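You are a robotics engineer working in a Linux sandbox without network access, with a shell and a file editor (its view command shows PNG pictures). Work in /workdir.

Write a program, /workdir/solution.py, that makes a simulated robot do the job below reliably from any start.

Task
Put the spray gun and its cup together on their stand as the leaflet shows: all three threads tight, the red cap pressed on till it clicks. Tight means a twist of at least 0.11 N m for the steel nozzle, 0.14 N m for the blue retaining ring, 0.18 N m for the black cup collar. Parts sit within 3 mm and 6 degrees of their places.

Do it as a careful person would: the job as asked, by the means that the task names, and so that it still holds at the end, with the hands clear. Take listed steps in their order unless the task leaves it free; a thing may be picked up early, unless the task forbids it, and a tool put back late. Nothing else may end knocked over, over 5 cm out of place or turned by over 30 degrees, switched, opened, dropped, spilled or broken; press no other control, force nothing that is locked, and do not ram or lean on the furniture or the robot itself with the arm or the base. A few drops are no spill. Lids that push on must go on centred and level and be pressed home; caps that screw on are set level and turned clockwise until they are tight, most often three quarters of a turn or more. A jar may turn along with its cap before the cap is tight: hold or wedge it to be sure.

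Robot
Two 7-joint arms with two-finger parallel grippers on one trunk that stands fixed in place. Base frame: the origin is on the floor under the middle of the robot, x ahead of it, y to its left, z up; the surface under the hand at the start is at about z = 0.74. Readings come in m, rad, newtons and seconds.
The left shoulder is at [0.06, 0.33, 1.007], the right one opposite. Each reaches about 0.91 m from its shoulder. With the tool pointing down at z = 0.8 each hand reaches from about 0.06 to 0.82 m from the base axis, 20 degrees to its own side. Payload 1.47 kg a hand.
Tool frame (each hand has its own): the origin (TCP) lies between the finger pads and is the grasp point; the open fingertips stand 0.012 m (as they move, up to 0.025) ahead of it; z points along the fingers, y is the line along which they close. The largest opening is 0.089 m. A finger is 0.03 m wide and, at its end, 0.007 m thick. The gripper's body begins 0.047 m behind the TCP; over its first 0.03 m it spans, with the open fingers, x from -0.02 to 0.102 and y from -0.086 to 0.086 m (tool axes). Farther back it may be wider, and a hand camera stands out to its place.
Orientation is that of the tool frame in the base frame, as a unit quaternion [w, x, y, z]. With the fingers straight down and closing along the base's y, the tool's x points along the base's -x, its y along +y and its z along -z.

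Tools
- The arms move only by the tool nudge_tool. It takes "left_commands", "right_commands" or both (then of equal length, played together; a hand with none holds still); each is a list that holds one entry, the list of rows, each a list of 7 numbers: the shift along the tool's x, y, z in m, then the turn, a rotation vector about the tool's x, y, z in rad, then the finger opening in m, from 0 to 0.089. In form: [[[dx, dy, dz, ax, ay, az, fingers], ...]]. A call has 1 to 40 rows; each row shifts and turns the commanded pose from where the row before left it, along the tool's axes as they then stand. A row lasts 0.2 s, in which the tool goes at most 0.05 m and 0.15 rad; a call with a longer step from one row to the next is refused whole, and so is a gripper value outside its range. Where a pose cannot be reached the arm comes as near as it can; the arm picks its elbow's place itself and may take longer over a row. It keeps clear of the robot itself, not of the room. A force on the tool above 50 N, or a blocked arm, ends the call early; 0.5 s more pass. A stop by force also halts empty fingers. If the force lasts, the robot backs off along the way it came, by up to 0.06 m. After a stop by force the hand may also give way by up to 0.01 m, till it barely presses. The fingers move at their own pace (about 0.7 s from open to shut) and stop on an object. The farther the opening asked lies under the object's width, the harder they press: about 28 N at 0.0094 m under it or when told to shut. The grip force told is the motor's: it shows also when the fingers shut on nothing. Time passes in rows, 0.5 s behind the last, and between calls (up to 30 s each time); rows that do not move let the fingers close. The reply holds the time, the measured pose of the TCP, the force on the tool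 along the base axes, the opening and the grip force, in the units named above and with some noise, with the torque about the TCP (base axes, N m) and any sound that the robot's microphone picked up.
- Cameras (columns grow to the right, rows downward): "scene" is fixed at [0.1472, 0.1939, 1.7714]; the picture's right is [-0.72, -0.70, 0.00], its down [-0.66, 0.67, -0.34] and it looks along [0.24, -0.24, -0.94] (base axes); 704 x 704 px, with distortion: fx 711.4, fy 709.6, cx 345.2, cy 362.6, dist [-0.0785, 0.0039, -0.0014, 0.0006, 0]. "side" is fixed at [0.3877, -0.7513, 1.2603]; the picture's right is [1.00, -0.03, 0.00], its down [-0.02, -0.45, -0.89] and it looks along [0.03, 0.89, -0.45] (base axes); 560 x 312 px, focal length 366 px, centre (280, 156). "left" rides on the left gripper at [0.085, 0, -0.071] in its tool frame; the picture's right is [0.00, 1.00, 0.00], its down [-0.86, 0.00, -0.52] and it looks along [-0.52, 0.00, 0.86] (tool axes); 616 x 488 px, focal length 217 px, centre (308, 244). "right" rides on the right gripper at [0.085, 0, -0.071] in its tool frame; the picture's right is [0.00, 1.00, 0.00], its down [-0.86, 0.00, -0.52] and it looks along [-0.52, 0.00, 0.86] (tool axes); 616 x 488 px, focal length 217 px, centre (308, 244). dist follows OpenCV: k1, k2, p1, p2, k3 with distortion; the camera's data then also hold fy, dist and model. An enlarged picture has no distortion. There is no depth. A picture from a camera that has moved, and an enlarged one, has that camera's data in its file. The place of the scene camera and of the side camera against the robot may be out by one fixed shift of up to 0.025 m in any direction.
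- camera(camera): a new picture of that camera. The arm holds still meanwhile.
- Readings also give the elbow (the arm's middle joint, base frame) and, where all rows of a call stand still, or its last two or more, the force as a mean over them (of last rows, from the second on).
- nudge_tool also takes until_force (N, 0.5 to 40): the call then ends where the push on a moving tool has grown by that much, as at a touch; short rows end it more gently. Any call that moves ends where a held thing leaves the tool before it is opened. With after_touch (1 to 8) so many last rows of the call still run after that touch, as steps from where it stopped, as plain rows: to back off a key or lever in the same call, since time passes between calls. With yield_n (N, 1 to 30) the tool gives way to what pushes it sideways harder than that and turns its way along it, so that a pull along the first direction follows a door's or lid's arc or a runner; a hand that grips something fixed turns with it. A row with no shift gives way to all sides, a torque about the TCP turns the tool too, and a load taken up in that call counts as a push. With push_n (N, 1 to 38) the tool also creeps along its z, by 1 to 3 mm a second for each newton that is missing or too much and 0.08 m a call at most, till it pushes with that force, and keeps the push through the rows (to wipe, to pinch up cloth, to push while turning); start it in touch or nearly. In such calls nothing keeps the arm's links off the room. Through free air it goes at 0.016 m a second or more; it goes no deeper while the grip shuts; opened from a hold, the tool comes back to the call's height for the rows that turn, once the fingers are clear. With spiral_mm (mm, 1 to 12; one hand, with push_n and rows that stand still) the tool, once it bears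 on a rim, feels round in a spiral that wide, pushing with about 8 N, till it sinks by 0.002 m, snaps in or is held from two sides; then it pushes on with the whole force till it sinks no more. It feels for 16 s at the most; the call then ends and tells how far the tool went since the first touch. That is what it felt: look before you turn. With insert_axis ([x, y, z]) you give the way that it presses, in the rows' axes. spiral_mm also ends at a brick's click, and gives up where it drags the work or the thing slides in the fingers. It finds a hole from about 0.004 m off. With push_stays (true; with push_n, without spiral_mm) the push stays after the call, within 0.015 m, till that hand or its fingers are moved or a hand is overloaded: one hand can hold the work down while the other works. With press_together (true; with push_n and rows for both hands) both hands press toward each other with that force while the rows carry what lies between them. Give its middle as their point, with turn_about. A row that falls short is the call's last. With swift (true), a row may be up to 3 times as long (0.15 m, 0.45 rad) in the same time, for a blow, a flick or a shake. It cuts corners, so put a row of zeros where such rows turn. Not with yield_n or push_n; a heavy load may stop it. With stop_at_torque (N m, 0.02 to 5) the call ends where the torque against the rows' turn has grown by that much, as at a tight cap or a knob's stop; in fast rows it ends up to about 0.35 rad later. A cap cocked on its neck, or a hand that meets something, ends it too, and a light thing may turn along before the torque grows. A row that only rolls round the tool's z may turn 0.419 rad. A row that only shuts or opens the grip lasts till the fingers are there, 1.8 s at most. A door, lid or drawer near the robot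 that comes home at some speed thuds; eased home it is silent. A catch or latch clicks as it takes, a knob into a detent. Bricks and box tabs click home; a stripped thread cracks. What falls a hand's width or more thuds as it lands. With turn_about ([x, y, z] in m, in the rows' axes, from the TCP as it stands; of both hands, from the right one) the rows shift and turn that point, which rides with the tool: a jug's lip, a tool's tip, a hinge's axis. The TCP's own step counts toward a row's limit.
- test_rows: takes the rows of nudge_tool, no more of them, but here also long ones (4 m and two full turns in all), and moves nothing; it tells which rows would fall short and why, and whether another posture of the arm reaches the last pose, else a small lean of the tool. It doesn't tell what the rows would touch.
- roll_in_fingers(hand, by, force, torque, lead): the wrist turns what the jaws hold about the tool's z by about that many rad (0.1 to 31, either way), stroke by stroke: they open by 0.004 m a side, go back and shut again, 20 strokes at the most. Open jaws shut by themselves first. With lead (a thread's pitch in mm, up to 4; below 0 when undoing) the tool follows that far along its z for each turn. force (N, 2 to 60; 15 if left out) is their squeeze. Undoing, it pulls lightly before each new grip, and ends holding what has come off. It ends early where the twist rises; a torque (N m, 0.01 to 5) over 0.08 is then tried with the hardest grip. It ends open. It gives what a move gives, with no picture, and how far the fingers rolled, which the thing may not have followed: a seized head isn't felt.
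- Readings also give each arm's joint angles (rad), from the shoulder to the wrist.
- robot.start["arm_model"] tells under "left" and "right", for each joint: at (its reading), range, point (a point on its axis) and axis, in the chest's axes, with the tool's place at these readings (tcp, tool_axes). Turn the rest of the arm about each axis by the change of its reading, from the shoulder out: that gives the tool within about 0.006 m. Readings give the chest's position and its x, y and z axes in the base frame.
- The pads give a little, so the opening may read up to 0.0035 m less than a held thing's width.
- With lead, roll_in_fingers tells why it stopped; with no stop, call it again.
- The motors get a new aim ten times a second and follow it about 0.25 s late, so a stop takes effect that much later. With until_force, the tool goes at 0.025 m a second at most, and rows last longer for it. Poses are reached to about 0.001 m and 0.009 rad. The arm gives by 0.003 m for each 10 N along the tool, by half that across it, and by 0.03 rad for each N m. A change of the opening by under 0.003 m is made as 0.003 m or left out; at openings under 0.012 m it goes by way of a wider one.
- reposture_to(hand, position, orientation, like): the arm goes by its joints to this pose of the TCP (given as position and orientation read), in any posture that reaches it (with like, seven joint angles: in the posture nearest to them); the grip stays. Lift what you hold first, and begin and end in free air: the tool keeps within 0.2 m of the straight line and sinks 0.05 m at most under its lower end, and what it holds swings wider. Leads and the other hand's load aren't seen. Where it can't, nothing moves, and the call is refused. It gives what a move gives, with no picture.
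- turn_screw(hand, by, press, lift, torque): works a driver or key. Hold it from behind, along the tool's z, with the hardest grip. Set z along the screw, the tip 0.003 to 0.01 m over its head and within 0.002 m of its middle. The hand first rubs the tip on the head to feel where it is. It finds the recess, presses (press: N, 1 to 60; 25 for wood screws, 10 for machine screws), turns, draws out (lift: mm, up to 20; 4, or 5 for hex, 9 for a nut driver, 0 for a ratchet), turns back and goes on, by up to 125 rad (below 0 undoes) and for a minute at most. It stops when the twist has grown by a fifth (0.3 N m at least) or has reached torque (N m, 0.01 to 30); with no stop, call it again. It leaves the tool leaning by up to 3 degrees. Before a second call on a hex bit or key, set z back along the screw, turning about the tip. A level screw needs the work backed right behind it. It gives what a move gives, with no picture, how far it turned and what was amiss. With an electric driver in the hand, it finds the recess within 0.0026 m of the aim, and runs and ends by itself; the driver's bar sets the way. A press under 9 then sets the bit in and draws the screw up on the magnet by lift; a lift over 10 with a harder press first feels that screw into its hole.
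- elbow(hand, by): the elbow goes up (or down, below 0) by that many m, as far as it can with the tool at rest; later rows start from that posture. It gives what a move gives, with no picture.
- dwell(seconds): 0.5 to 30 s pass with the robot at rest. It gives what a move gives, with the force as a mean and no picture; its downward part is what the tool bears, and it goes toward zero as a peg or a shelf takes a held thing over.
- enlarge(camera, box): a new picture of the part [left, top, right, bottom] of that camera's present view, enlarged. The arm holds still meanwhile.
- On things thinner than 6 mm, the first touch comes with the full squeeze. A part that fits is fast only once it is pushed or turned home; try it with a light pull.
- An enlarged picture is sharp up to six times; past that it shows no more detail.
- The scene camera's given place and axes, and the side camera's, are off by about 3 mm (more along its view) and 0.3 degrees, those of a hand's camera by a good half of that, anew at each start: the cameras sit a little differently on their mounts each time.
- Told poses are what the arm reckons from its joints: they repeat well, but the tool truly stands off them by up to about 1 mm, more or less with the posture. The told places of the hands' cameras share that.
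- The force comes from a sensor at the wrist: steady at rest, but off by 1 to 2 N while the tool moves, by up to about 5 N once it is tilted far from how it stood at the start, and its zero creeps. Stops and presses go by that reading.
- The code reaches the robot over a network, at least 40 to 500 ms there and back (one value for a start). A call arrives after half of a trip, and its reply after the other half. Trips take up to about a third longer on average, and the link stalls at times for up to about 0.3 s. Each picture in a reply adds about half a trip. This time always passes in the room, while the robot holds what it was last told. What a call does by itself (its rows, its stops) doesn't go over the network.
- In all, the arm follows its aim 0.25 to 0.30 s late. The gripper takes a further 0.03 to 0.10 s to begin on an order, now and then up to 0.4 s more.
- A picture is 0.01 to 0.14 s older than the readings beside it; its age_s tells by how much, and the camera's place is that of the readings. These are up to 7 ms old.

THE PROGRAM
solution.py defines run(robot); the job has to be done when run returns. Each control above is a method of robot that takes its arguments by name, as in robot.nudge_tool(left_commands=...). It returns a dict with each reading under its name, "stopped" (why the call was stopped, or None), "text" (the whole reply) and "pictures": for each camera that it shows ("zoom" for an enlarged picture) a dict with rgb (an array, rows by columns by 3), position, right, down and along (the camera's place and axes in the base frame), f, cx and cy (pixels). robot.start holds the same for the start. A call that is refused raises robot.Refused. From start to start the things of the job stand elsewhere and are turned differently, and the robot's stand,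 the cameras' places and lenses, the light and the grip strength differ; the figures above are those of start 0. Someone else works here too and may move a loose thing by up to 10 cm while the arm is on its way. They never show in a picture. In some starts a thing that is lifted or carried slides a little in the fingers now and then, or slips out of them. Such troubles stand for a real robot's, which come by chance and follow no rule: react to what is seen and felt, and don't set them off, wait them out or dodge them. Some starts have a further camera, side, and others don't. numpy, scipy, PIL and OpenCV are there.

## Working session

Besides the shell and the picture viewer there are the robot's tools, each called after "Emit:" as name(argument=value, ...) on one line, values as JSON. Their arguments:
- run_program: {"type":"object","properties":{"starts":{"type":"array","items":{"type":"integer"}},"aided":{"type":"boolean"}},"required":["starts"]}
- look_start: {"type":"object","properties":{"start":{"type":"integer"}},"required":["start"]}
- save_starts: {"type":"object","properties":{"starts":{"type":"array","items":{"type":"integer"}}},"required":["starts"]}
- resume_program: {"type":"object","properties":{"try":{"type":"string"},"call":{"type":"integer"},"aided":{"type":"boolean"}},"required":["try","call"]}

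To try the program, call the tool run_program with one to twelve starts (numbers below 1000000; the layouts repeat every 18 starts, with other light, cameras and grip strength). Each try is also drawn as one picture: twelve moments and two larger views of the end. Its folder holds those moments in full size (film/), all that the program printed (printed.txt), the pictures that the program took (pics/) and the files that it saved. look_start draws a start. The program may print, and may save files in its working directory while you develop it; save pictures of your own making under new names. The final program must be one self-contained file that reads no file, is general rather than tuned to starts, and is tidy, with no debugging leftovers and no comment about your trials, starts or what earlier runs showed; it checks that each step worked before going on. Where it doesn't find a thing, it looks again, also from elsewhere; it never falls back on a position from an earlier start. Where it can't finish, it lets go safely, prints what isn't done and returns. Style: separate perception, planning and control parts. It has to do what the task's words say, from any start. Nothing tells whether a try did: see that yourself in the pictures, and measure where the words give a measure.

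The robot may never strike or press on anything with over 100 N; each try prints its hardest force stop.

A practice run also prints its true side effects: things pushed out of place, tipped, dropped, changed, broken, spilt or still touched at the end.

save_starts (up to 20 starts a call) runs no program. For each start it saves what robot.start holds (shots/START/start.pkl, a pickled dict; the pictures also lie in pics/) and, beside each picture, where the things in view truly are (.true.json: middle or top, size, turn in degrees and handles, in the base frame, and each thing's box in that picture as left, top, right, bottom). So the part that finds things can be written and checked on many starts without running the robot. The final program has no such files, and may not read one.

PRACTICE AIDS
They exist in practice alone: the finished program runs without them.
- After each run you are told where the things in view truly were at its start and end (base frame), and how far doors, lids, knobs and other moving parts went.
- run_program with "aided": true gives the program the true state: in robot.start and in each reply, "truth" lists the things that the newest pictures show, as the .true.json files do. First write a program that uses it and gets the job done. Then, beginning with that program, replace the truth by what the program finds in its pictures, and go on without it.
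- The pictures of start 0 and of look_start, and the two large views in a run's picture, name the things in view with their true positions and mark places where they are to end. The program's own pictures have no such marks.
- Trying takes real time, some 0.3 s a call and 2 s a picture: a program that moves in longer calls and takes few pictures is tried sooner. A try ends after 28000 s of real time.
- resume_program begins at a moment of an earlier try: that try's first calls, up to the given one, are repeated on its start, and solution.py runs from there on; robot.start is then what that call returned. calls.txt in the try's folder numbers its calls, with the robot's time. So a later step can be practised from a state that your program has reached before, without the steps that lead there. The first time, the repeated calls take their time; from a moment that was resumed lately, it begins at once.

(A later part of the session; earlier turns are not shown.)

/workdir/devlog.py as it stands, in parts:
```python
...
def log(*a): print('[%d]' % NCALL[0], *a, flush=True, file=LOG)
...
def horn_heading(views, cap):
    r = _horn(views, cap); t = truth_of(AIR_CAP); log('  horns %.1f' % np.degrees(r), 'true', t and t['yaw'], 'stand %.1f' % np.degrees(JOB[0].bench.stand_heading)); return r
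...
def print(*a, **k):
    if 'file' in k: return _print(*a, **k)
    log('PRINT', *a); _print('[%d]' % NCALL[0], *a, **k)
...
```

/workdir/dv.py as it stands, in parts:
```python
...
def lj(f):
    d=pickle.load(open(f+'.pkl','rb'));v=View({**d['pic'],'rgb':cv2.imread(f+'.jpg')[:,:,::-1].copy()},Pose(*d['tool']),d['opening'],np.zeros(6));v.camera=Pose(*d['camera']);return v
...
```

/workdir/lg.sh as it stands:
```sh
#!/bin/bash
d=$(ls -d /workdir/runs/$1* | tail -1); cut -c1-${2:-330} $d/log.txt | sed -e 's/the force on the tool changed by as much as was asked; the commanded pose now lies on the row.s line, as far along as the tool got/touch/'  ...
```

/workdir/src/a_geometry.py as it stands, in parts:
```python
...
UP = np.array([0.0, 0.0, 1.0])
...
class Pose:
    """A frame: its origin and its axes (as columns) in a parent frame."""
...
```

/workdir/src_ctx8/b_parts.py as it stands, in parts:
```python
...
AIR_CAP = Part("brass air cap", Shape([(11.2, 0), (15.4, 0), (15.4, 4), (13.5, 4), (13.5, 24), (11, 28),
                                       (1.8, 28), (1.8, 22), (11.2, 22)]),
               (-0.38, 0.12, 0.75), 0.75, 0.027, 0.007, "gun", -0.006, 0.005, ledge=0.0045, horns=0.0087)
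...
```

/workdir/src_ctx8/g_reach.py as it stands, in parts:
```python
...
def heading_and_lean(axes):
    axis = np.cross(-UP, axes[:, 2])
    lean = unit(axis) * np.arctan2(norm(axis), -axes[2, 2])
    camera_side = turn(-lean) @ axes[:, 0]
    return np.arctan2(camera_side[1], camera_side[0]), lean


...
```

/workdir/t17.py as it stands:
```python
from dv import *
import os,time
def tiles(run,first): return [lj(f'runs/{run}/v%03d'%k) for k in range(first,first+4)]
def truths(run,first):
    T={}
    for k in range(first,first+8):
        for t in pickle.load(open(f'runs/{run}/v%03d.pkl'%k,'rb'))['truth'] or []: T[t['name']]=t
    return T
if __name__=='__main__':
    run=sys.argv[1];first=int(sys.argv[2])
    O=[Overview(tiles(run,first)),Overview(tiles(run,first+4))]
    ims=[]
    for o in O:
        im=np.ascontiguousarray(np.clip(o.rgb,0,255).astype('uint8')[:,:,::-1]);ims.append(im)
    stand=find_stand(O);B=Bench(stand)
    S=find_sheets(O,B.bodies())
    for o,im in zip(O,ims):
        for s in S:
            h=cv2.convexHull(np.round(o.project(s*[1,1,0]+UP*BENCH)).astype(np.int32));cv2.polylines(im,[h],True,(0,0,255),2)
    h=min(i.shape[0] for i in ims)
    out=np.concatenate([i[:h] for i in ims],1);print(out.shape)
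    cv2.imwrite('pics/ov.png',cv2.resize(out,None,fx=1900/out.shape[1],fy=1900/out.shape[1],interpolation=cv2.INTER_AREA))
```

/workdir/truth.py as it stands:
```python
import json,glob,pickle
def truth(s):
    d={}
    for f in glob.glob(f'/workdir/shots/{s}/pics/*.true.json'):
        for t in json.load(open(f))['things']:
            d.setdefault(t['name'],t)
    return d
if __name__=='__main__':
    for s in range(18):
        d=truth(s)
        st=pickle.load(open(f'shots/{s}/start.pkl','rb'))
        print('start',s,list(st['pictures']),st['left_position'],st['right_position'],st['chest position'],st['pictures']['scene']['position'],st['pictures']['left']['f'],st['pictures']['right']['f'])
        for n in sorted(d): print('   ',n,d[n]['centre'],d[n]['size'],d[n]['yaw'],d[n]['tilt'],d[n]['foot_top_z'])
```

Emit:
run_program(starts=[165,166,170,171,173,174,175,176,177,178,179,182], aided=true)

```text
start 165: the program ran to its end; ended at 1069 s after 459 calls; force stops 0; side effects: none; picture: runs/037_start165/film.png
truly, at the start (base frame, m): needle spring middle [0.671, 0.305, 0.752], turned 84.0 degrees; paint needle middle [0.518, -0.023, 0.775], turned -98.0 degrees; white gasket middle [0.51, -0.078, 0.757], turned -98.0 degrees; black baffle ring middle [0.503, -0.174, 0.744], turned 18.0 degrees; brass air cap middle [0.72, -0.053, 0.758], turned -163.0 degrees; grey outer cup middle [0.651, 0.17, 0.772], turned -124.0 degrees; white cup liner middle [0.497, 0.205, 0.769], turned 62.0 degrees; green strainer middle [0.75, 0.25, 0.751], turned -132.0 degrees; yellow cup lid middle [0.426, -0.02, 0.758], turned -142.0 degrees; steel nozzle middle [0.718, -0.265, 0.752], turned -60.0 degrees; blue retaining ring middle [0.759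, -0.168, 0.753], turned -16.0 degrees; black cup collar middle [0.734, 0.052, 0.748], turned -77.0 degrees; red spout cap middle [0.66, -0.248, 0.748], turned 77.0 degrees; parts block middle [0.518, -0.028, 0.748], turned -98.0 degrees
truly, at the end (base frame, m): paint needle middle [0.62, -0.045, 0.867], turned -104.0 degrees; white gasket middle [0.62, -0.045, 0.867], turned -99.0 degrees; black baffle ring middle [0.62, -0.044, 0.873], turned 30.0 degrees; brass air cap middle [0.62, -0.045, 0.896], turned -88.0 degrees; grey outer cup middle [0.62, 0.06, 0.78], turned 59.0 degrees; white cup liner middle [0.621, 0.06, 0.785], turned -100.0 degrees; green strainer middle [0.621, 0.06, 0.819], turned 57.0 degrees; yellow cup lid middle [0.62, 0.06, 0.834], turned 54.0 degrees; steel nozzle middle [0.62, -0.045, 0.89], turned -59.0 degrees; blue retaining ring middle [0.62, -0.045, 0.873], turned 2.0 degrees; black cup collar middle [0.62, 0.06, 0.814], turned 102.0 degrees; red spout cap middle [0.62, 0.06, 0.853], turned 100.0 degrees; white mailer right front ear middle [0.458, 0.483, 0.741], turned to -0.0 degrees (shut 90.0, open 0.0); white mailer right inner wall middle [0.537, 0.419, 0.741], turned to 0.0 degrees (shut 90.0, open 0.0); white mailer right wall top middle [0.537, 0.448, 0.741], turned to 0.0 degrees (shut 90.0, open 0.0); white mailer front wall middle [0.457, 0.59, 0.741], turned to 0.0 degrees (shut 90.0, open 0.0)
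truly, parts that move: white mailer right front ear turns from 90 (shut) to 0 (open) degrees: -0 at the start, -0 to -0 on the way, -0 at the end; white mailer right inner wall turns from 90 (shut) to 0 (open) degrees: 0 at the start, 0 to 0 on the way, 0 at the end; white mailer right wall top turns from 90 (shut) to 0 (open) degrees: 0 at the start, 0 to 0 on the way, 0 at the end; white mailer right back ear turns from 90 (shut) to 0 (open) degrees: 0 at the start, 0 to 0 on the way, 0 at the end; white mailer right lid wing turns from 90 (shut) to 0 (open) degrees: 0 at the start, 0 to 0 on the way, 0 at the end; white mailer front wall turns from 90 (shut) to 0 (open) degrees: 0 at the start, 0 to 0 on the way, 0 at the end
[459] The gun and its cup are assembled.

start 166: the program ran to its end; ended at 1004 s after 496 calls; force stops 0; side effects: none; picture: runs/037_start166/film.png
truly, at the start (base frame, m): needle spring middle [0.396, -0.202, 0.752], turned 66.0 degrees; paint needle middle [0.414, 0.135, 0.775], turned -89.0 degrees; white gasket middle [0.415, 0.08, 0.757], turned -89.0 degrees; black baffle ring middle [0.331, -0.035, 0.744], turned 128.0 degrees; brass air cap middle [0.424, -0.246, 0.758], turned -49.0 degrees; grey outer cup middle [0.363, 0.272, 0.772], turned 129.0 degrees; white cup liner middle [0.614, 0.329, 0.769], turned -76.0 degrees; green strainer middle [0.603, 0.083, 0.751], turned -60.0 degrees; yellow cup lid middle [0.336, 0.041, 0.758], turned 68.0 degrees; steel nozzle middle [0.445, -0.006, 0.752], turned 177.0 degrees; blue retaining ring middle [0.516, -0.176, 0.753], turned 58.0 degrees; black cup collar middle [0.632, 0.197, 0.748], turned -137.0 degrees; red spout cap middle [0.588, -0.224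, 0.748], turned 38.0 degrees; parts block middle [0.414, 0.13, 0.748], turned -89.0 degrees
truly, at the end (base frame, m): needle spring middle [0.52, 0.055, 0.826], turned 94.0 degrees; paint needle middle [0.52, 0.055, 0.867], turned -95.0 degrees; white gasket middle [0.52, 0.055, 0.867], turned -82.0 degrees; black baffle ring middle [0.521, 0.055, 0.873], turned 124.0 degrees; brass air cap middle [0.52, 0.055, 0.896], turned 90.0 degrees; grey outer cup middle [0.52, 0.161, 0.78], turned 27.0 degrees; white cup liner middle [0.52, 0.161, 0.785], turned 158.0 degrees; green strainer middle [0.52, 0.161, 0.819], turned -150.0 degrees; yellow cup lid middle [0.52, 0.161, 0.834], turned -8.0 degrees; steel nozzle middle [0.52, 0.055, 0.89], turned 177.0 degrees; blue retaining ring middle [0.52, 0.055, 0.873], turned 83.0 degrees; black cup collar middle [0.52, 0.161, 0.814], turned 3.0 degrees; red spout cap middle [0.52, 0.161, 0.853], turned 70.0 degrees; white mailer right inner wall middle [0.437, 0.519, 0.741], turned to 0.0 degrees (shut 90.0, open 0.0); white mailer right front ear middle [0.358, 0.583, 0.741], turned to -0.0 degrees (shut 90.0, open 0.0); white mailer right wall top middle [0.437, 0.548, 0.741], turned to 0.0 degrees (shut 90.0, open 0.0)
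truly, parts that move: white mailer right inner wall turns from 90 (shut) to 0 (open) degrees: 0 at the start, 0 to 0 on the way, 0 at the end; white mailer right front ear turns from 90 (shut) to 0 (open) degrees: -0 at the start, -0 to -0 on the way, -0 at the end; white mailer right wall top turns from 90 (shut) to 0 (open) degrees: 0 at the start, 0 to 0 on the way, 0 at the end; white mailer right lid wing turns from 90 (shut) to 0 (open) degrees: 0 at the start, 0 to 0 on the way, 0 at the end
[496] The gun and its cup are assembled.

start 170: the program ran to its end; ended at 844 s after 407 calls; force stops 0; side effects: none; picture: runs/037_start170/film.png
truly, at the start (base frame, m): needle spring middle [0.465, 0.234, 0.752], turned 95.0 degrees; paint needle middle [0.407, 0.056, 0.775], turned -95.0 degrees; white gasket middle [0.402, 0.001, 0.757], turned -95.0 degrees; black baffle ring middle [0.353, -0.125, 0.744], turned 48.0 degrees; brass air cap middle [0.379, -0.191, 0.758], turned -32.0 degrees; grey outer cup middle [0.616, 0.116, 0.772], turned -15.0 degrees; white cup liner middle [0.617, 0.326, 0.769], turned 150.0 degrees; green strainer middle [0.385, 0.363, 0.751], turned 44.0 degrees; yellow cup lid middle [0.317, -0.014, 0.758], turned 165.0 degrees; steel nozzle middle [0.445, -0.097, 0.752], turned -111.0 degrees; blue retaining ring middle [0.618, 0.001, 0.753], turned -145.0 degrees; black cup collar middle [0.383, 0.216, 0.748], turned 163.0 degrees; red spout cap middle [0.462, 0.0, 0.748], turned -105.0 degrees; parts block middle [0.406, 0.051, 0.748], turned -95.0 degrees; white mailer right inner wall middle [0.437, 0.519, 0.741], turned to 0.0 degrees (shut 90.0, open 0.0); orange brush box middle [0.585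, 0.475, 0.748], turned -6.0 degrees
truly, at the end (base frame, m): needle spring middle [0.52, 0.055, 0.826], turned 82.0 degrees; paint needle middle [0.52, 0.055, 0.867], turned -88.0 degrees; white gasket middle [0.52, 0.055, 0.867], turned -100.0 degrees; black baffle ring middle [0.52, 0.055, 0.873], turned 48.0 degrees; brass air cap middle [0.52, 0.055, 0.896], turned -89.0 degrees; grey outer cup middle [0.52, 0.16, 0.78], turned -98.0 degrees; white cup liner middle [0.521, 0.16, 0.785], turned -38.0 degrees; green strainer middle [0.521, 0.16, 0.819], turned -156.0 degrees; yellow cup lid middle [0.52, 0.161, 0.834], turned 28.0 degrees; steel nozzle middle [0.52, 0.055, 0.89], turned -118.0 degrees; blue retaining ring middle [0.52, 0.055, 0.873], turned -145.0 degrees; black cup collar middle [0.52, 0.16, 0.814], turned 48.0 degrees; red spout cap middle [0.52, 0.161, 0.853], turned -93.0 degrees; white mailer right inner wall middle [0.437, 0.519, 0.741], turned to 0.0 degrees (shut 90.0, open 0.0); white mailer right front ear middle [0.358, 0.583, 0.741], turned to -0.0 degrees (shut 90.0, open 0.0); white mailer right wall top middle [0.437, 0.548, 0.741], turned to 0.0 degrees (shut 90.0, open 0.0)
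truly, parts that move: white mailer right inner wall turns from 90 (shut) to 0 (open) degrees: 0 at the start, 0 to 0 on the way, 0 at the end; white mailer right front ear turns from 90 (shut) to 0 (open) degrees: -0 at the start, -0 to -0 on the way, -0 at the end; white mailer right wall top turns from 90 (shut) to 0 (open) degrees: 0 at the start, 0 to 0 on the way, 0 at the end; white mailer right lid wing turns from 90 (shut) to 0 (open) degrees: 0 at the start, 0 to 0 on the way, 0 at the end; white mailer right outer wall turns from 90 (shut) to 0 (open) degrees: -0 at the start, -0 to -0 on the way, -0 at the end
[407] The gun and its cup are assembled.

start 171: the program ran to its end; ended at 1004 s after 512 calls; force stops 0; side effects: none; picture: runs/037_start171/film.png
truly, at the start (base frame, m): needle spring middle [0.445, -0.344, 0.752], turned -125.0 degrees; paint needle middle [0.44, -0.07, 0.775], turned -96.0 degrees; white gasket middle [0.435, -0.125, 0.757], turned -96.0 degrees; black baffle ring middle [0.712, -0.277, 0.744], turned -44.0 degrees; brass air cap middle [0.377, -0.102, 0.758], turned -102.0 degrees; grey outer cup middle [0.669, 0.033, 0.772], turned 171.0 degrees; white cup liner middle [0.64, 0.174, 0.769], turned 20.0 degrees; green strainer middle [0.463, 0.227, 0.751], turned 70.0 degrees; yellow cup lid middle [0.445, 0.112, 0.758], turned 22.0 degrees; steel nozzle middle [0.428, -0.247, 0.752], turned 123.0 degrees; blue retaining ring middle [0.529, -0.307, 0.753], turned -136.0 degrees; black cup collar middle [0.661, -0.134, 0.748], turned -170.0 degrees; red spout cap middle [0.51, -0.106, 0.748], turned -115.0 degrees; green thumb nut middle [0.573, -0.574, 0.748], turned 90.0 degrees;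 steel washer middle [0.64, -0.572, 0.757], turned 90.0 degrees; washer rest middle [0.64, -0.572, 0.748], turned -90.0 degrees
truly, at the end (base frame, m): needle spring middle [0.57, -0.045, 0.826], turned -78.0 degrees; paint needle middle [0.57, -0.045, 0.867], turned -102.0 degrees; white gasket middle [0.57, -0.045, 0.867], turned -95.0 degrees; brass air cap middle [0.57, -0.045, 0.896], turned -90.0 degrees; grey outer cup middle [0.571, 0.061, 0.78], turned 135.0 degrees; white cup liner middle [0.57, 0.061, 0.785], turned -91.0 degrees; green strainer middle [0.571, 0.061, 0.819], turned -40.0 degrees; yellow cup lid middle [0.571, 0.061, 0.834], turned -77.0 degrees; steel nozzle middle [0.57, -0.045, 0.89], turned 122.0 degrees; blue retaining ring middle [0.57, -0.045, 0.873], turned -112.0 degrees; black cup collar middle [0.571, 0.061, 0.814], turned -123.0 degrees; red spout cap middle [0.571, 0.061, 0.853], turned -103.0 degrees; white mailer right front ear middle [0.408, 0.483, 0.741], turned to -0.0 degrees (shut 90.0, open 0.0); white mailer right inner wall middle [0.487, 0.419, 0.741], turned to 0.0 degrees (shut 90.0, open 0.0); white mailer right wall top middle [0.487, 0.448, 0.741], turned to 0.0 degrees (shut 90.0, open 0.0); white mailer right outer wall middle [0.487, 0.477, 0.741], turned to -0.0 degrees (shut 90.0, open 0.0)
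truly, parts that move: white mailer right front ear turns from 90 (shut) to 0 (open) degrees: -0 at the start, -0 to -0 on the way, -0 at the end; white mailer right inner wall turns from 90 (shut) to 0 (open) degrees: 0 at the start, 0 to 0 on the way, 0 at the end; white mailer right wall top turns from 90 (shut) to 0 (open) degrees: 0 at the start, 0 to 0 on the way, 0 at the end; white mailer right outer wall turns from 90 (shut) to 0 (open) degrees: -0 at the start, -0 to -0 on the way, -0 at the end
[73] Trying again: the right arm was stopped: stopped in row 5 (right hand): the held thing left the tool; the commanded pose is now the measured one.
[512] The gun and its cup are assembled.

start 173: the program ran to its end; ended at 902 s after 396 calls; force stops 0; side effects: none; picture: runs/037_start173/film.png
truly, at the start (base frame, m): needle spring middle [0.556, 0.106, 0.76], turned 121.0 degrees; paint needle middle [0.472, -0.029, 0.775], turned -85.0 degrees; white gasket middle [0.477, -0.084, 0.757], turned -85.0 degrees; black baffle ring middle [0.558, -0.16, 0.744], turned -136.0 degrees; brass air cap middle [0.492, -0.229, 0.758], turned -14.0 degrees; grey outer cup middle [0.661, 0.365, 0.772], turned 173.0 degrees; white cup liner middle [0.621, 0.251, 0.769], turned 76.0 degrees; green strainer middle [0.379, -0.06, 0.751], turned 32.0 degrees; yellow cup lid middle [0.397, 0.168, 0.758], turned -155.0 degrees; steel nozzle middle [0.658, -0.078, 0.752], turned 80.0 degrees; blue retaining ring middle [0.486, -0.163, 0.753], turned 58.0 degrees; black cup collar middle [0.674, 0.082, 0.748], turned 142.0 degrees; red spout cap middle [0.47, 0.117, 0.748], turned 96.0 degrees; parts block middle [0.472, -0.034, 0.748], turned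 -85.0 degrees; white mailer right inner wall middle [0.487, 0.519, 0.741], turned to 0.0 degrees (shut 90.0, open 0.0)
truly, at the end (base frame, m): needle spring middle [0.57, 0.055, 0.826], turned 165.0 degrees; paint needle middle [0.57, 0.055, 0.867], turned -85.0 degrees; white gasket middle [0.57, 0.055, 0.867], turned -73.0 degrees; black baffle ring middle [0.57, 0.055, 0.873], turned -114.0 degrees; brass air cap middle [0.57, 0.055, 0.896], turned 89.0 degrees; grey outer cup middle [0.571, 0.16, 0.78], turned 48.0 degrees; white cup liner middle [0.571, 0.16, 0.785], turned -109.0 degrees; green strainer middle [0.571, 0.16, 0.819], turned -105.0 degrees; yellow cup lid middle [0.571, 0.16, 0.834], turned 44.0 degrees; steel nozzle middle [0.57, 0.055, 0.89], turned 83.0 degrees; blue retaining ring middle [0.57, 0.055, 0.873], turned 70.0 degrees; black cup collar middle [0.571, 0.16, 0.814], turned 57.0 degrees; red spout cap middle [0.571, 0.16, 0.853], turned 107.0 degrees; white mailer right front ear middle [0.408, 0.583, 0.741], turned to -0.0 degrees (shut 90.0, open 0.0); white mailer right inner wall middle [0.487, 0.519, 0.741], turned to 0.0 degrees (shut 90.0, open 0.0); white mailer right wall top middle [0.487, 0.548, 0.741], turned to 0.0 degrees (shut 90.0, open 0.0)
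truly, parts that move: white mailer right inner wall turns from 90 (shut) to 0 (open) degrees: 0 at the start, 0 to 0 on the way, 0 at the end; white mailer right front ear turns from 90 (shut) to 0 (open) degrees: -0 at the start, -0 to -0 on the way, -0 at the end; white mailer right wall top turns from 90 (shut) to 0 (open) degrees: 0 at the start, 0 to 0 on the way, 0 at the end; white mailer right lid wing turns from 90 (shut) to 0 (open) degrees: 0 at the start, 0 to 0 on the way, 0 at the end
[396] The gun and its cup are assembled.

start 174: the program ran to its end; ended at 906 s after 406 calls; force stops 0; side effects: none; picture: runs/037_start174/film.png
truly, at the start (base frame, m): needle spring middle [0.418, -0.141, 0.752], turned -2.0 degrees; paint needle middle [0.403, 0.001, 0.775], turned -82.0 degrees; white gasket middle [0.411, -0.053, 0.757], turned -82.0 degrees; black baffle ring middle [0.608, -0.267, 0.744], turned 139.0 degrees; brass air cap middle [0.313, -0.123, 0.758], turned 90.0 degrees; grey outer cup middle [0.538, 0.292, 0.772], turned -105.0 degrees; white cup liner middle [0.38, 0.155, 0.769], turned 134.0 degrees; green strainer middle [0.439, 0.313, 0.751], turned 126.0 degrees; yellow cup lid middle [0.573, 0.177, 0.758], turned -158.0 degrees; steel nozzle middle [0.615, -0.09, 0.752], turned -5.0 degrees; blue retaining ring middle [0.39, -0.274, 0.753], turned 43.0 degrees; black cup collar middle [0.604, 0.038, 0.748], turned -5.0 degrees; red spout cap middle [0.374, -0.186, 0.748], turned -65.0 degrees; parts block middle [0.404, -0.004, 0.748], turned -82.0 degrees; green thumb nut middle [0.523, -0.574, 0.748], turned 90.0 degrees
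truly, at the end (base frame, m): needle spring middle [0.52, -0.045, 0.826], turned 13.0 degrees; paint needle middle [0.52, -0.045, 0.867], turned -90.0 degrees; white gasket middle [0.52, -0.045, 0.867], turned -86.0 degrees; black baffle ring middle [0.52, -0.044, 0.873], turned 162.0 degrees; brass air cap middle [0.52, -0.045, 0.896], turned 89.0 degrees; grey outer cup middle [0.52, 0.06, 0.78], turned 75.0 degrees; white cup liner middle [0.52, 0.06, 0.785], turned -31.0 degrees; green strainer middle [0.52, 0.06, 0.819], turned -63.0 degrees; yellow cup lid middle [0.52, 0.06, 0.834], turned 24.0 degrees; steel nozzle middle [0.52, -0.045, 0.89], turned -5.0 degrees; blue retaining ring middle [0.52, -0.045, 0.873], turned 65.0 degrees; black cup collar middle [0.52, 0.06, 0.814], turned -40.0 degrees; red spout cap middle [0.52, 0.06, 0.853], turned -54.0 degrees; white mailer right front ear middle [0.358, 0.483, 0.741], turned to -0.0 degrees (shut 90.0, open 0.0); white mailer right inner wall middle [0.437, 0.419, 0.741], turned to 0.0 degrees (shut 90.0, open 0.0); white mailer right wall top middle [0.437, 0.448, 0.741], turned to 0.0 degrees (shut 90.0, open 0.0)
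truly, parts that move: white mailer right front ear turns from 90 (shut) to 0 (open) degrees: -0 at the start, -0 to -0 on the way, -0 at the end; white mailer right inner wall turns from 90 (shut) to 0 (open) degrees: 0 at the start, 0 to 0 on the way, 0 at the end; white mailer right wall top turns from 90 (shut) to 0 (open) degrees: 0 at the start, 0 to 0 on the way, 0 at the end
[217] Trying again: the grey outer cup is not where it was.
[406] The gun and its cup are assembled.

start 175: the program ran to its end; ended at 862 s after 414 calls; force stops 0; side effects: none; picture: runs/037_start175/film.png
truly, at the start (base frame, m): needle spring middle [0.397, -0.212, 0.752], turned -121.0 degrees; paint needle middle [0.485, 0.004, 0.775], turned -92.0 degrees; white gasket middle [0.483, -0.051, 0.757], turned -92.0 degrees; black baffle ring middle [0.701, -0.193, 0.744], turned 62.0 degrees; brass air cap middle [0.568, -0.163, 0.758], turned 18.0 degrees; grey outer cup middle [0.669, 0.078, 0.772], turned 55.0 degrees; white cup liner middle [0.68, -0.01, 0.769], turned -56.0 degrees; green strainer middle [0.684, 0.243, 0.751], turned 108.0 degrees; yellow cup lid middle [0.397, 0.151, 0.758], turned -50.0 degrees; steel nozzle middle [0.494, 0.154, 0.752], turned -83.0 degrees; blue retaining ring middle [0.45, -0.135, 0.753], turned -152.0 degrees; black cup collar middle [0.601, 0.318, 0.748], turned -169.0 degrees; red spout cap middle [0.463, -0.277, 0.748], turned 115.0 degrees; parts block middle [0.485, -0.001, 0.748], turned -92.0 degrees
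truly, at the end (base frame, m): needle spring middle [0.57, 0.005, 0.826], turned -100.0 degrees; paint needle middle [0.57, 0.005, 0.867], turned -78.0 degrees; white gasket middle [0.57, 0.006, 0.867], turned -91.0 degrees; black baffle ring middle [0.57, 0.006, 0.873], turned 84.0 degrees; brass air cap middle [0.57, 0.005, 0.896], turned 91.0 degrees; grey outer cup middle [0.571, 0.111, 0.78], turned -137.0 degrees; white cup liner middle [0.571, 0.111, 0.785], turned 119.0 degrees; green strainer middle [0.57, 0.111, 0.819], turned -74.0 degrees; yellow cup lid middle [0.57, 0.11, 0.834], turned 144.0 degrees; steel nozzle middle [0.57, 0.005, 0.89], turned -99.0 degrees; blue retaining ring middle [0.57, 0.005, 0.873], turned -140.0 degrees; black cup collar middle [0.571, 0.111, 0.814], turned -109.0 degrees; red spout cap middle [0.57, 0.11, 0.853], turned 150.0 degrees; white mailer right front ear middle [0.408, 0.533, 0.741], turned to -0.0 degrees (shut 90.0, open 0.0); white mailer right inner wall middle [0.487, 0.469, 0.741], turned to 0.0 degrees (shut 90.0, open 0.0); white mailer right wall top middle [0.487, 0.498, 0.741], turned to 0.0 degrees (shut 90.0, open 0.0)
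truly, parts that move: white mailer right front ear turns from 90 (shut) to 0 (open) degrees: -0 at the start, -0 to -0 on the way, -0 at the end; white mailer right inner wall turns from 90 (shut) to 0 (open) degrees: 0 at the start, 0 to 0 on the way, 0 at the end; white mailer right wall top turns from 90 (shut) to 0 (open) degrees: 0 at the start, 0 to 0 on the way, 0 at the end
[414] The gun and its cup are assembled.

start 176: the program ran to its end; ended at 918 s after 415 calls; force stops 0; side effects: none; picture: runs/037_start176/film.png
truly, at the start (base frame, m): needle spring middle [0.641, 0.08, 0.752], turned -120.0 degrees; paint needle middle [0.378, 0.199, 0.775], turned -69.0 degrees; white gasket middle [0.397, 0.148, 0.757], turned -69.0 degrees; black baffle ring middle [0.398, -0.152, 0.744], turned 128.0 degrees; brass air cap middle [0.524, -0.15, 0.758], turned -99.0 degrees; grey outer cup middle [0.487, 0.309, 0.772], turned -79.0 degrees; white cup liner middle [0.613, 0.208, 0.769], turned 119.0 degrees; green strainer middle [0.423, 0.403, 0.751], turned 104.0 degrees; yellow cup lid middle [0.544, 0.441, 0.758], turned 164.0 degrees; steel nozzle middle [0.573, -0.171, 0.752], turned 112.0 degrees; blue retaining ring middle [0.498, -0.084, 0.753], turned -179.0 degrees; black cup collar middle [0.609, 0.314, 0.748], turned 4.0 degrees; red spout cap middle [0.353, -0.094, 0.748], turned -130.0 degrees; parts block middle [0.379, 0.195, 0.748], turned -69.0 degrees; green thumb nut middle [0.523, -0.424, 0.748], turned 90.0 degrees; steel washer middle [0.59, -0.422, 0.757], turned 90.0 degrees
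truly, at the end (base frame, m): needle spring middle [0.52, 0.105, 0.826], turned -148.0 degrees; paint needle middle [0.52, 0.105, 0.867], turned -84.0 degrees; white gasket middle [0.52, 0.105, 0.867], turned -71.0 degrees; black baffle ring middle [0.52, 0.105, 0.873], turned 139.0 degrees; brass air cap middle [0.52, 0.105, 0.896], turned -90.0 degrees; grey outer cup middle [0.52, 0.21, 0.78], turned 156.0 degrees; white cup liner middle [0.52, 0.21, 0.785], turned -39.0 degrees; green strainer middle [0.521, 0.21, 0.819], turned -83.0 degrees; yellow cup lid middle [0.52, 0.21, 0.834], turned -25.0 degrees; steel nozzle middle [0.52, 0.105, 0.89], turned 123.0 degrees; blue retaining ring middle [0.52, 0.105, 0.873], turned -167.0 degrees; black cup collar middle [0.52, 0.21, 0.814], turned -139.0 degrees; red spout cap middle [0.52, 0.21, 0.853], turned -83.0 degrees; green thumb nut middle [0.523, -0.424, 0.748], turned 90.0 degrees; white mailer right inner wall middle [0.437, 0.569, 0.741], turned to 0.0 degrees (shut 90.0, open 0.0); white mailer right wall top middle [0.437, 0.598, 0.741], turned to 0.0 degrees (shut 90.0, open 0.0)
truly, parts that move: white mailer right inner wall turns from 90 (shut) to 0 (open) degrees: 0 at the start, 0 to 0 on the way, 0 at the end; white mailer right wall top turns from 90 (shut) to 0 (open) degrees: 0 at the start, 0 to 0 on the way, 0 at the end
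[256] Trying again: the green strainer has slid too far to hang straight.
[415] The gun and its cup are assembled.

start 177: the program ran to its end; ended at 932 s after 433 calls; force stops 0; side effects: none; picture: runs/037_start177/film.png
truly, at the start (base frame, m): needle spring middle [0.494, 0.365, 0.752], turned 79.0 degrees; paint needle middle [0.461, 0.128, 0.775], turned -87.0 degrees; white gasket middle [0.464, 0.073, 0.757], turned -87.0 degrees; black baffle ring middle [0.432, 0.394, 0.744], turned -7.0 degrees; brass air cap middle [0.458, -0.032, 0.758], turned -68.0 degrees; grey outer cup middle [0.45, 0.28, 0.772], turned 23.0 degrees; white cup liner middle [0.615, 0.349, 0.769], turned -21.0 degrees; green strainer middle [0.374, 0.033, 0.751], turned -115.0 degrees; yellow cup lid middle [0.612, -0.086, 0.758], turned 6.0 degrees; steel nozzle middle [0.656, 0.005, 0.752], turned -91.0 degrees; blue retaining ring middle [0.443, -0.17, 0.753], turned 78.0 degrees; black cup collar middle [0.706, 0.355, 0.748], turned 94.0 degrees; red spout cap middle [0.531, -0.135, 0.748], turned -75.0 degrees; white mailer right inner wall middle [0.487, 0.569, 0.741], turned to 0.0 degrees (shut 90.0, open 0.0); orange brush box middle [0.635, 0.525, 0.748], turned -6.0 degrees; white mailer right wall top middle [0.487, 0.598, 0.741], turned to 0.0 degrees (shut 90.0, open 0.0)
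truly, at the end (base frame, m): needle spring middle [0.57, 0.105, 0.826], turned 56.0 degrees; paint needle middle [0.57, 0.105, 0.867], turned -78.0 degrees; white gasket middle [0.57, 0.105, 0.867], turned -76.0 degrees; black baffle ring middle [0.57, 0.105, 0.873], turned -46.0 degrees; brass air cap middle [0.57, 0.105, 0.896], turned -86.0 degrees; grey outer cup middle [0.571, 0.21, 0.78], turned -106.0 degrees; white cup liner middle [0.571, 0.209, 0.785], turned 162.0 degrees; green strainer middle [0.571, 0.21, 0.819], turned 117.0 degrees; yellow cup lid middle [0.571, 0.21, 0.834], turned -133.0 degrees; steel nozzle middle [0.57, 0.105, 0.89], turned -89.0 degrees; blue retaining ring middle [0.57, 0.105, 0.873], turned 95.0 degrees; black cup collar middle [0.571, 0.21, 0.814], turned -4.0 degrees; red spout cap middle [0.571, 0.21, 0.853], turned -41.0 degrees; white mailer right inner wall middle [0.487, 0.569, 0.741], turned to 0.0 degrees (shut 90.0, open 0.0); white mailer right front ear middle [0.408, 0.633, 0.741], turned to -0.0 degrees (shut 90.0, open 0.0); green thumb nut middle [0.573, -0.424, 0.748], turned 90.0 degrees
truly, parts that move: white mailer right inner wall turns from 90 (shut) to 0 (open) degrees: 0 at the start, 0 to 0 on the way, 0 at the end; white mailer right wall top turns from 90 (shut) to 0 (open) degrees: 0 at the start, 0 to 0 on the way, 0 at the end; white mailer right front ear turns from 90 (shut) to 0 (open) degrees: -0 at the start, -0 to -0 on the way, -0 at the end; white mailer right outer wall turns from 90 (shut) to 0 (open) degrees: -0 at the start, -0 to -0 on the way, -0 at the end; white mailer right lid wing turns from 90 (shut) to 0 (open) degrees: 0 at the start, 0 to 0 on the way, 0 at the end
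[324] Trying again: the left arm was stopped: stopped in row 7 (left hand): the held thing left the tool; the commanded pose is now the measured one.
[433] The gun and its cup are assembled.

start 178: the program ran to its end; ended at 935 s after 432 calls; force stops 0; side effects: none; picture: runs/037_start178/film.png
truly, at the start (base frame, m): needle spring middle [0.412, 0.008, 0.752], turned 60.0 degrees; paint needle middle [0.47, 0.077, 0.775], turned -102.0 degrees; white gasket middle [0.459, 0.023, 0.757], turned -102.0 degrees; black baffle ring middle [0.492, -0.17, 0.744], turned 16.0 degrees; brass air cap middle [0.502, -0.254, 0.758], turned 163.0 degrees; grey outer cup middle [0.638, 0.208, 0.772], turned 17.0 degrees; white cup liner middle [0.601, 0.35, 0.769], turned 169.0 degrees; green strainer middle [0.388, 0.272, 0.751], turned 81.0 degrees; yellow cup lid middle [0.379, 0.116, 0.758], turned 36.0 degrees; steel nozzle middle [0.651, -0.191, 0.752], turned 130.0 degrees; blue retaining ring middle [0.694, -0.084, 0.753], turned -30.0 degrees; black cup collar middle [0.715, 0.033, 0.748], turned -7.0 degrees; red spout cap middle [0.653, -0.023, 0.748], turned 46.0 degrees; parts block middle [0.469, 0.072, 0.748], turned -102.0 degrees
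truly, at the end (base frame, m): needle spring middle [0.57, 0.005, 0.826], turned 30.0 degrees; paint needle middle [0.57, 0.005, 0.867], turned -100.0 degrees; white gasket middle [0.571, 0.005, 0.867], turned -91.0 degrees; black baffle ring middle [0.571, 0.005, 0.873], turned 27.0 degrees; brass air cap middle [0.57, 0.005, 0.896], turned -90.0 degrees; grey outer cup middle [0.57, 0.11, 0.78], turned -145.0 degrees; white cup liner middle [0.57, 0.11, 0.785], turned -32.0 degrees; green strainer middle [0.57, 0.11, 0.819], turned -109.0 degrees; yellow cup lid middle [0.57, 0.11, 0.834], turned -127.0 degrees; steel nozzle middle [0.57, 0.005, 0.89], turned 142.0 degrees; blue retaining ring middle [0.57, 0.005, 0.873], turned -18.0 degrees; black cup collar middle [0.57, 0.11, 0.814], turned -158.0 degrees; red spout cap middle [0.57, 0.11, 0.853], turned 57.0 degrees; white mailer right front ear middle [0.408, 0.533, 0.741], turned to -0.0 degrees (shut 90.0, open 0.0); white mailer right inner wall middle [0.487, 0.469, 0.741], turned to 0.0 degrees (shut 90.0, open 0.0); white mailer right wall top middle [0.487, 0.498, 0.741], turned to 0.0 degrees (shut 90.0, open 0.0)
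truly, parts that move: white mailer right front ear turns from 90 (shut) to 0 (open) degrees: -0 at the start, -0 to -0 on the way, -0 at the end; white mailer right inner wall turns from 90 (shut) to 0 (open) degrees: 0 at the start, 0 to 0 on the way, 0 at the end; white mailer right wall top turns from 90 (shut) to 0 (open) degrees: 0 at the start, 0 to 0 on the way, 0 at the end; white mailer right back ear turns from 90 (shut) to 0 (open) degrees: 0 at the start, 0 to 0 on the way, 0 at the end
[323] Trying again: the black cup collar is not where it was.
[432] The gun and its cup are assembled.

start 179: the program ran to its end; ended at 933 s after 405 calls; force stops 0; side effects: none; picture: runs/037_start179/film.png
truly, at the start (base frame, m): needle spring middle [0.438, -0.071, 0.752], turned 154.0 degrees; paint needle middle [0.367, 0.024, 0.775], turned -90.0 degrees; white gasket middle [0.367, -0.031, 0.757], turned -90.0 degrees; black baffle ring middle [0.452, 0.204, 0.744], turned -89.0 degrees; brass air cap middle [0.446, -0.159, 0.758], turned -156.0 degrees; grey outer cup middle [0.634, -0.046, 0.772], turned 24.0 degrees; white cup liner middle [0.507, 0.27, 0.769], turned -72.0 degrees; green strainer middle [0.401, 0.302, 0.751], turned -158.0 degrees; yellow cup lid middle [0.61, 0.246, 0.758], turned -118.0 degrees; steel nozzle middle [0.617, -0.19, 0.752], turned 82.0 degrees; blue retaining ring middle [0.545, -0.184, 0.753], turned -71.0 degrees; black cup collar middle [0.606, 0.156, 0.748], turned 112.0 degrees; red spout cap middle [0.368, -0.243, 0.748], turned 29.0 degrees; parts block middle [0.367, 0.019, 0.748], turned -90.0 degrees; green thumb nut middle [0.523, -0.524, 0.748], turned 90.0 degrees
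truly, at the end (base frame, m): needle spring middle [0.52, 0.005, 0.826], turned 150.0 degrees; paint needle middle [0.52, 0.005, 0.867], turned -85.0 degrees; white gasket middle [0.52, 0.006, 0.867], turned -79.0 degrees; black baffle ring middle [0.52, 0.005, 0.873], turned -106.0 degrees; brass air cap middle [0.52, 0.005, 0.896], turned -89.0 degrees; grey outer cup middle [0.52, 0.111, 0.78], turned -35.0 degrees; white cup liner middle [0.521, 0.111, 0.785], turned 88.0 degrees; green strainer middle [0.52, 0.11, 0.819], turned 15.0 degrees; yellow cup lid middle [0.52, 0.11, 0.834], turned -46.0 degrees; steel nozzle middle [0.52, 0.005, 0.89], turned 92.0 degrees; blue retaining ring middle [0.52, 0.005, 0.873], turned -49.0 degrees; black cup collar middle [0.52, 0.111, 0.814], turned 23.0 degrees; red spout cap middle [0.52, 0.11, 0.853], turned 52.0 degrees; white mailer right front ear middle [0.358, 0.533, 0.741], turned to -0.0 degrees (shut 90.0, open 0.0); white mailer right inner wall middle [0.437, 0.469, 0.741], turned to 0.0 degrees (shut 90.0, open 0.0); white mailer right wall top middle [0.437, 0.498, 0.741], turned to 0.0 degrees (shut 90.0, open 0.0)
truly, parts that move: white mailer right front ear turns from 90 (shut) to 0 (open) degrees: -0 at the start, -0 to -0 on the way, -0 at the end; white mailer right inner wall turns from 90 (shut) to 0 (open) degrees: 0 at the start, 0 to 0 on the way, 0 at the end; white mailer right wall top turns from 90 (shut) to 0 (open) degrees: 0 at the start, 0 to 0 on the way, 0 at the end; white mailer right lid wing turns from 90 (shut) to 0 (open) degrees: 0 at the start, 0 to 0 on the way, 0 at the end
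[235] Trying again: the white cup liner is not where it was.
[405] The gun and its cup are assembled.

start 182: the program ran to its end; ended at 832 s after 396 calls; force stops 0; side effects: none; picture: runs/037_start182/film.png
truly, at the start (base frame, m): needle spring middle [0.325, 0.122, 0.752], turned 162.0 degrees; paint needle middle [0.401, 0.026, 0.775], turned -87.0 degrees; white gasket middle [0.403, -0.029, 0.757], turned -87.0 degrees; black baffle ring middle [0.612, -0.118, 0.744], turned 122.0 degrees; brass air cap middle [0.388, -0.263, 0.758], turned -124.0 degrees; grey outer cup middle [0.627, 0.31, 0.772], turned -177.0 degrees; white cup liner middle [0.385, 0.156, 0.769], turned -160.0 degrees; green strainer middle [0.431, 0.287, 0.751], turned -159.0 degrees; yellow cup lid middle [0.381, -0.143, 0.758], turned -170.0 degrees; steel nozzle middle [0.455, -0.14, 0.752], turned 128.0 degrees; blue retaining ring middle [0.649, 0.066, 0.753], turned -148.0 degrees; black cup collar middle [0.645, 0.154, 0.748], turned -12.0 degrees; red spout cap middle [0.572, -0.207, 0.748], turned -100.0 degrees; parts block middle [0.401, 0.021, 0.748], turned -87.0 degrees
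truly, at the end (base frame, m): paint needle middle [0.52, 0.005, 0.867], turned -86.0 degrees; white gasket middle [0.52, 0.005, 0.867], turned -76.0 degrees; black baffle ring middle [0.52, 0.005, 0.873], turned 133.0 degrees; brass air cap middle [0.52, 0.005, 0.896], turned -89.0 degrees; grey outer cup middle [0.52, 0.11, 0.78], turned 14.0 degrees; white cup liner middle [0.521, 0.11, 0.785], turned 35.0 degrees; green strainer middle [0.521, 0.11, 0.819], turned 20.0 degrees; yellow cup lid middle [0.52, 0.11, 0.834], turned 18.0 degrees; steel nozzle middle [0.52, 0.005, 0.89], turned 129.0 degrees; blue retaining ring middle [0.52, 0.005, 0.873], turned -162.0 degrees; black cup collar middle [0.52, 0.11, 0.814], turned 80.0 degrees; red spout cap middle [0.52, 0.11, 0.853], turned -66.0 degrees; white mailer right front ear middle [0.358, 0.533, 0.741], turned to -0.0 degrees (shut 90.0, open 0.0); white mailer right inner wall middle [0.437, 0.469, 0.741], turned to 0.0 degrees (shut 90.0, open 0.0); white mailer right wall top middle [0.437, 0.498, 0.741], turned to 0.0 degrees (shut 90.0, open 0.0); white mailer right outer wall middle [0.437, 0.527, 0.741], turned to -0.0 degrees (shut 90.0, open 0.0)
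truly, parts that move: white mailer right front ear turns from 90 (shut) to 0 (open) degrees: -0 at the start, -0 to -0 on the way, -0 at the end; white mailer right inner wall turns from 90 (shut) to 0 (open) degrees: 0 at the start, 0 to 0 on the way, 0 at the end; white mailer right wall top turns from 90 (shut) to 0 (open) degrees: 0 at the start, 0 to 0 on the way, 0 at the end; white mailer right lid wing turns from 90 (shut) to 0 (open) degrees: 0 at the start, 0 to 0 on the way, 0 at the end; white mailer right outer wall turns from 90 (shut) to 0 (open) degrees: -0 at the start, -0 to -0 on the way, -0 at the end
[396] The gun and its cup are assembled.
```

```bash
cd /workdir
for d in runs/037_*; do echo "$d $(grep -h 'horns' $d/log.txt | sed -E 's/\[[0-9]+\] +//; s/stand.*//' | tr '\n' '|') ring: $(grep 'fitted blue' $d/log.txt | awk '{print $NF}')"; done; ./lg.sh 037_start177 330 | grep -A32 "state brass_air\|state air_cap" | cut -c1-330
```

```text
runs/037_start165 horns 17.0 true -163.0 |horns 16.0 true -164.0 |horns 90.0 true -90.0 | ring: -88.0
runs/037_start166 horns 131.5 true -49.0 |horns 88.5 true 90.0 | ring: 90.0
runs/037_start170 horns 147.5 true -32.0 |horns 91.0 true -89.0 | ring: -89.0
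runs/037_start171 horns 78.0 true -102.0 |horns 87.0 true -93.0 |horns 90.0 true -90.0 | ring: -90.0
runs/037_start173 horns 167.0 true -14.0 |horns 88.5 true 89.0 | ring: 89.0
runs/037_start174 horns 89.5 true 90.0 |horns 88.0 true 89.0 | ring: 89.0
runs/037_start175 horns 19.0 true 18.0 |horns 87.0 true 88.0 |horns 90.0 true 91.0 | ring: 91.0
runs/037_start176 horns 81.5 true -99.0 |horns 90.5 true -90.0 | ring: -90.0
runs/037_start177 horns 112.5 true -68.0 |horns 90.5 true -90.0 | ring: -86.0
runs/037_start178 horns 162.0 true 163.0 |horns 89.0 true -90.0 | ring: -90.0
runs/037_start179 horns 23.5 true -156.0 |horns 91.0 true -89.0 | ring: -89.0
runs/037_start182 horns 55.5 true -124.0 |horns 90.5 true -89.0 | ring: -89.0
[161] state air_cap
[161] plan brass air cap [458.1, -31.8, 740.0] right roll 4.7 lean 0 aside 0 room 35 t 336.7
[165]   measure brass air cap v165 ([458.2, -31.8, 740.0], 'shift', [0.0, -0.1, 0.0], 0.83) true ([-0.2, -0.2, 0.0], 0)
[167]   measure brass air cap v167 ([458.2, -31.9, 740.0], 'shift', [0.0, -0.1, 0.0], 0.79) true ([-0.2, -0.1, 0.0], 0)
[167]   horns 112.5 true -68.0 stand 90.2
[177]   in hand brass air cap v177 w 0.0269 slide 0.2 match 0.95 true ([0.0, 0.2, 0.6], 0)
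[183]   in hand brass air cap v183 w 0.0269 slide 0.5 match 0.91 true ([-0.2, 0.1, 0.2], 0)
[184]     right | the right tool went since the first touch: [0.0001, -0.0004, -0.0104] stopped in row 3 (right hand): it sank and bears again, or is held from two sides; the commanded pose is now the measured one | F [0.6, -0.2, 0.3]
[185]   lowered [0.1, 0.2, -6.0] F [-0.6 -1.5  4.4]
[188]   fitted brass air cap v188 rise 0.0 support 0.83 true ([-0.2, -0.2, 0.0], 0, -90.0)
[188] plan brass air cap [569.8, 105.5, 878.0] left roll 5.9 lean 0 aside 0 room 3 t 373.9
[194]   horns 90.5 true -90.0 stand 90.2
[194] state retaining_ring
[194] plan blue retaining ring [442.9, -170.1, 740.0] right roll 5.2 lean 0 aside 0 room 42 t 383.1
[200]   measure blue retaining ring v200 ([442.9, -169.9, 740.0], 'shift', [-0.0, 0.1, 0.0], 0.62) true ([0.1, -0.1, 0.0], 0)
[202]   measure blue retaining ring v202 ([443.2, -169.2, 740.0], 'shift', [0.3, 0.7, 0.0], 0.65) true ([-0.2, -0.8, 0.0], 0)
[208]   in hand blue retaining ring v208 w 0.0422 slide 0.2 match 0.78 true ([1.1, 0.1, -0.1], 0)
[214]   in hand blue retaining ring v214 w 0.0422 slide -0.2 match 0.50 true ([1.2, 0.6, 1.6], 4)
[215]     right | the right tool went since the first touch: [-0.0038, 0.0019, -0.0085] stopped in row 3 (right hand): it sank and bears again, or is held from two sides; the commanded pose is now the measured one | F [0.1, -1.0, 0.7]
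[217]   in hand blue retaining ring v217 w 0.0419 slide -1.2 match 0.44 true ([0.1, 0.2, 1.8], 5)
[218]     right | the right tool went since the first touch: [0.003, -0.0016, -0.0191] stopped in row 3 (right hand): it sank and bears again, or is held from two sides; the commanded pose is now the measured one | F [0.0, 0.5, 1.1]
[219]   lowered [-0.3, 0.4, -19.2] F [-1.4 -1.   4.9]
[220]     roll_in_fingers right | fingers rolled: 16.406 strokes: 6 | F [0.1, 0.1, 0.4]
[221]     roll_in_fingers right | fingers rolled: 2.199 strokes: 3 stopped: the twist at the wrist rose to the torque asked for | F [0.2, 0.1, 0.4]
[222]     roll_in_fingers right | fingers rolled: 0.017 strokes: 2 stopped: the twist at the wrist rose to the torque asked for | F [0.2, 0.3, 0.4]
[223]     roll_in_fingers right | fingers rolled: 0.017 strokes: 2 stopped: the twist at the wrist rose to the torque asked for | F [0.2, 0.2, 0.6]
[226]   fitted blue retaining ring v226 rise 1.0 support 0.86 true ([-0.2, -0.2, 0.0], 0, 95.0) -86.0
[226] state outer_cup
[226] plan grey outer cup [448.3, 280.2, 740.0] left roll 5.9 lean 0 aside 0 room 49 t 554.7
[232]   measure grey outer cup v232 ([448.3, 280.1, 740.0], 'shift', [0.0, -0.1, 0.0], 0.6) true ([1.7, -0.1, 0.0], 0)
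[234]   measure grey outer cup v234 ([449.5, 280.3, 740.0], 'shift', [1.2, 0.2, 0.0], 0.55) true ([0.5, -0.3, 0.0], 0)
[240]   in hand grey outer cup v240 w 0.0515 slide 0.0 match 0.87 true ([0.6, -1.0, 0.1], 0)
[246]   in hand grey outer cup v246 w 0.0515 slide -0.2 match 0.87 true ([-0.0, -1.4, 0.1], 0)
```

```bash
cd /workdir; cat > t35.py <<'E'
from t18 import *
ims=[]
for d in sorted(glob.glob('runs/037_*')+glob.glob('runs/033_*')):
    L=open(d+'/log.txt').read();m=re.findall(r'in hand blue retaining ring (v\d+)',L)
    if not m or 'fitted blue' not in L: continue
    v=lj(d+'/'+m[-1]);T={t['name']:t for t in pickle.load(open(d+'/'+m[-1]+'.pkl','rb'))['truth']}
    cal=[ast.literal_eval(x) for x in re.findall(r'calibrate (\(.*\))',L)][:2];gun=np.mean([c[1][0] for c in cal],0)/1000
    h=horn_heading([v],Pose(gun+UP*AIR_CAP.rest));t=T.get('brass air cap')
    print(d[-3:],m[-1],'%.1f'%np.degrees(h),t and t['yaw']%180,'cam heading %d'%np.degrees(heading_and_lean(v.tool.axes)[0]),end=' | ');ims.append(cv2.resize(v.rgb[:,:,::-1],(308,244)))
cv2.imwrite('pics/g.png',np.hstack(ims[:5]))
E
python3 t35.py; echo; for d in runs/037_*; do grep -h "roll_in_fingers" $d/log.txt | sed -E 's/.*rolled: ([0-9.]+) strokes: [0-9]+ ?(stopped: (.{9}))?.*/\1\3/; s/the twist/T/' | tr '\n' ' '; grep -c "stroke \[" $d/log.txt; done; grep -h "stroke \[" runs/037_start177/log.txt | cut -c1-300 | tail -2
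```

```text
144 v235 35.5 89.0 cam heading -137 | 145 v228 90.5 91.0 cam heading -81 | 146 v204 87.0 91.0 cam heading -106 | 149 v201 101.0 91.0 cam heading -81 | 150 v326 141.5 91.0 cam heading -38 | 151 v216 74.5 90.0 cam heading -104 | 154 v228 83.0 88.0 cam heading 63 | 165 v246 93.0 92.0 cam heading 69 | 166 v213 96.0 90.0 cam heading 67 | 170 v215 42.0 91.0 cam heading 48 | 171 v230 131.0 90.0 cam heading 12 | 173 v209 88.0 89.0 cam heading -32 | 174 v202 95.5 89.0 cam heading 6 | 175 v227 82.0 91.0 cam heading -14 | 176 v193 92.5 90.0 cam heading -90 | 177 v217 94.0 91.0 cam heading -72 | 178 v208 85.5 90.0 cam heading -32 | 179 v197 141.5 91.0 cam heading -38 | 182 v211 85.5 91.0 cam heading -131 | 
18.832T 0.017T 0.367T 18.5T 0.017T 0.017T 1
19.024 0.035T 0.017T 0.017T 18.5T 0.017T 0.017T 8
18.815T 0.367T 0.593 18.623T 0.0T 0.0T 1
18.937T 0.017T 0.017T 18.326 0.175T 0.017T 0.017T 8
18.5 0.593T 0.017T 0.017T 17.279 1.431T 0.017T 0.017T 1
18.902T 0.017T 0.017T 17.802 0.698T 0.017T 0.0T 1
18.309T 0.017T 0.017T 17.802 0.698T 0.017T 0.017T 1
17.628 1.204T 0.017T 0.017T 16.057 2.583T 0.017T 0.017T 1
18.326 0.541T 0.297T 0.593 16.406 2.199T 0.017T 0.017T 1
17.977 1.065T 0.017T 0.593 17.453 1.187T 0.017T 0.017T 1
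18.588T 0.017T 0.017T 17.104 1.466T 0.017T 0.017T 1
18.85T 0.017T 0.367T 16.93 1.484T 0.017T 0.017T 1
[394]   stroke [(0.0, -0.05), (0.01, -0.05), (0.07, -0.08), (0.21, -0.25), (0.3, -0.32), (0.38, -0.4), (0.47, -0.48)] F [-0.3 -0.7  0.4] [0.3 1.3 1.1] [ 1.56  1.18 -0.79  1.44 -1.05  0.52  2.25]
```

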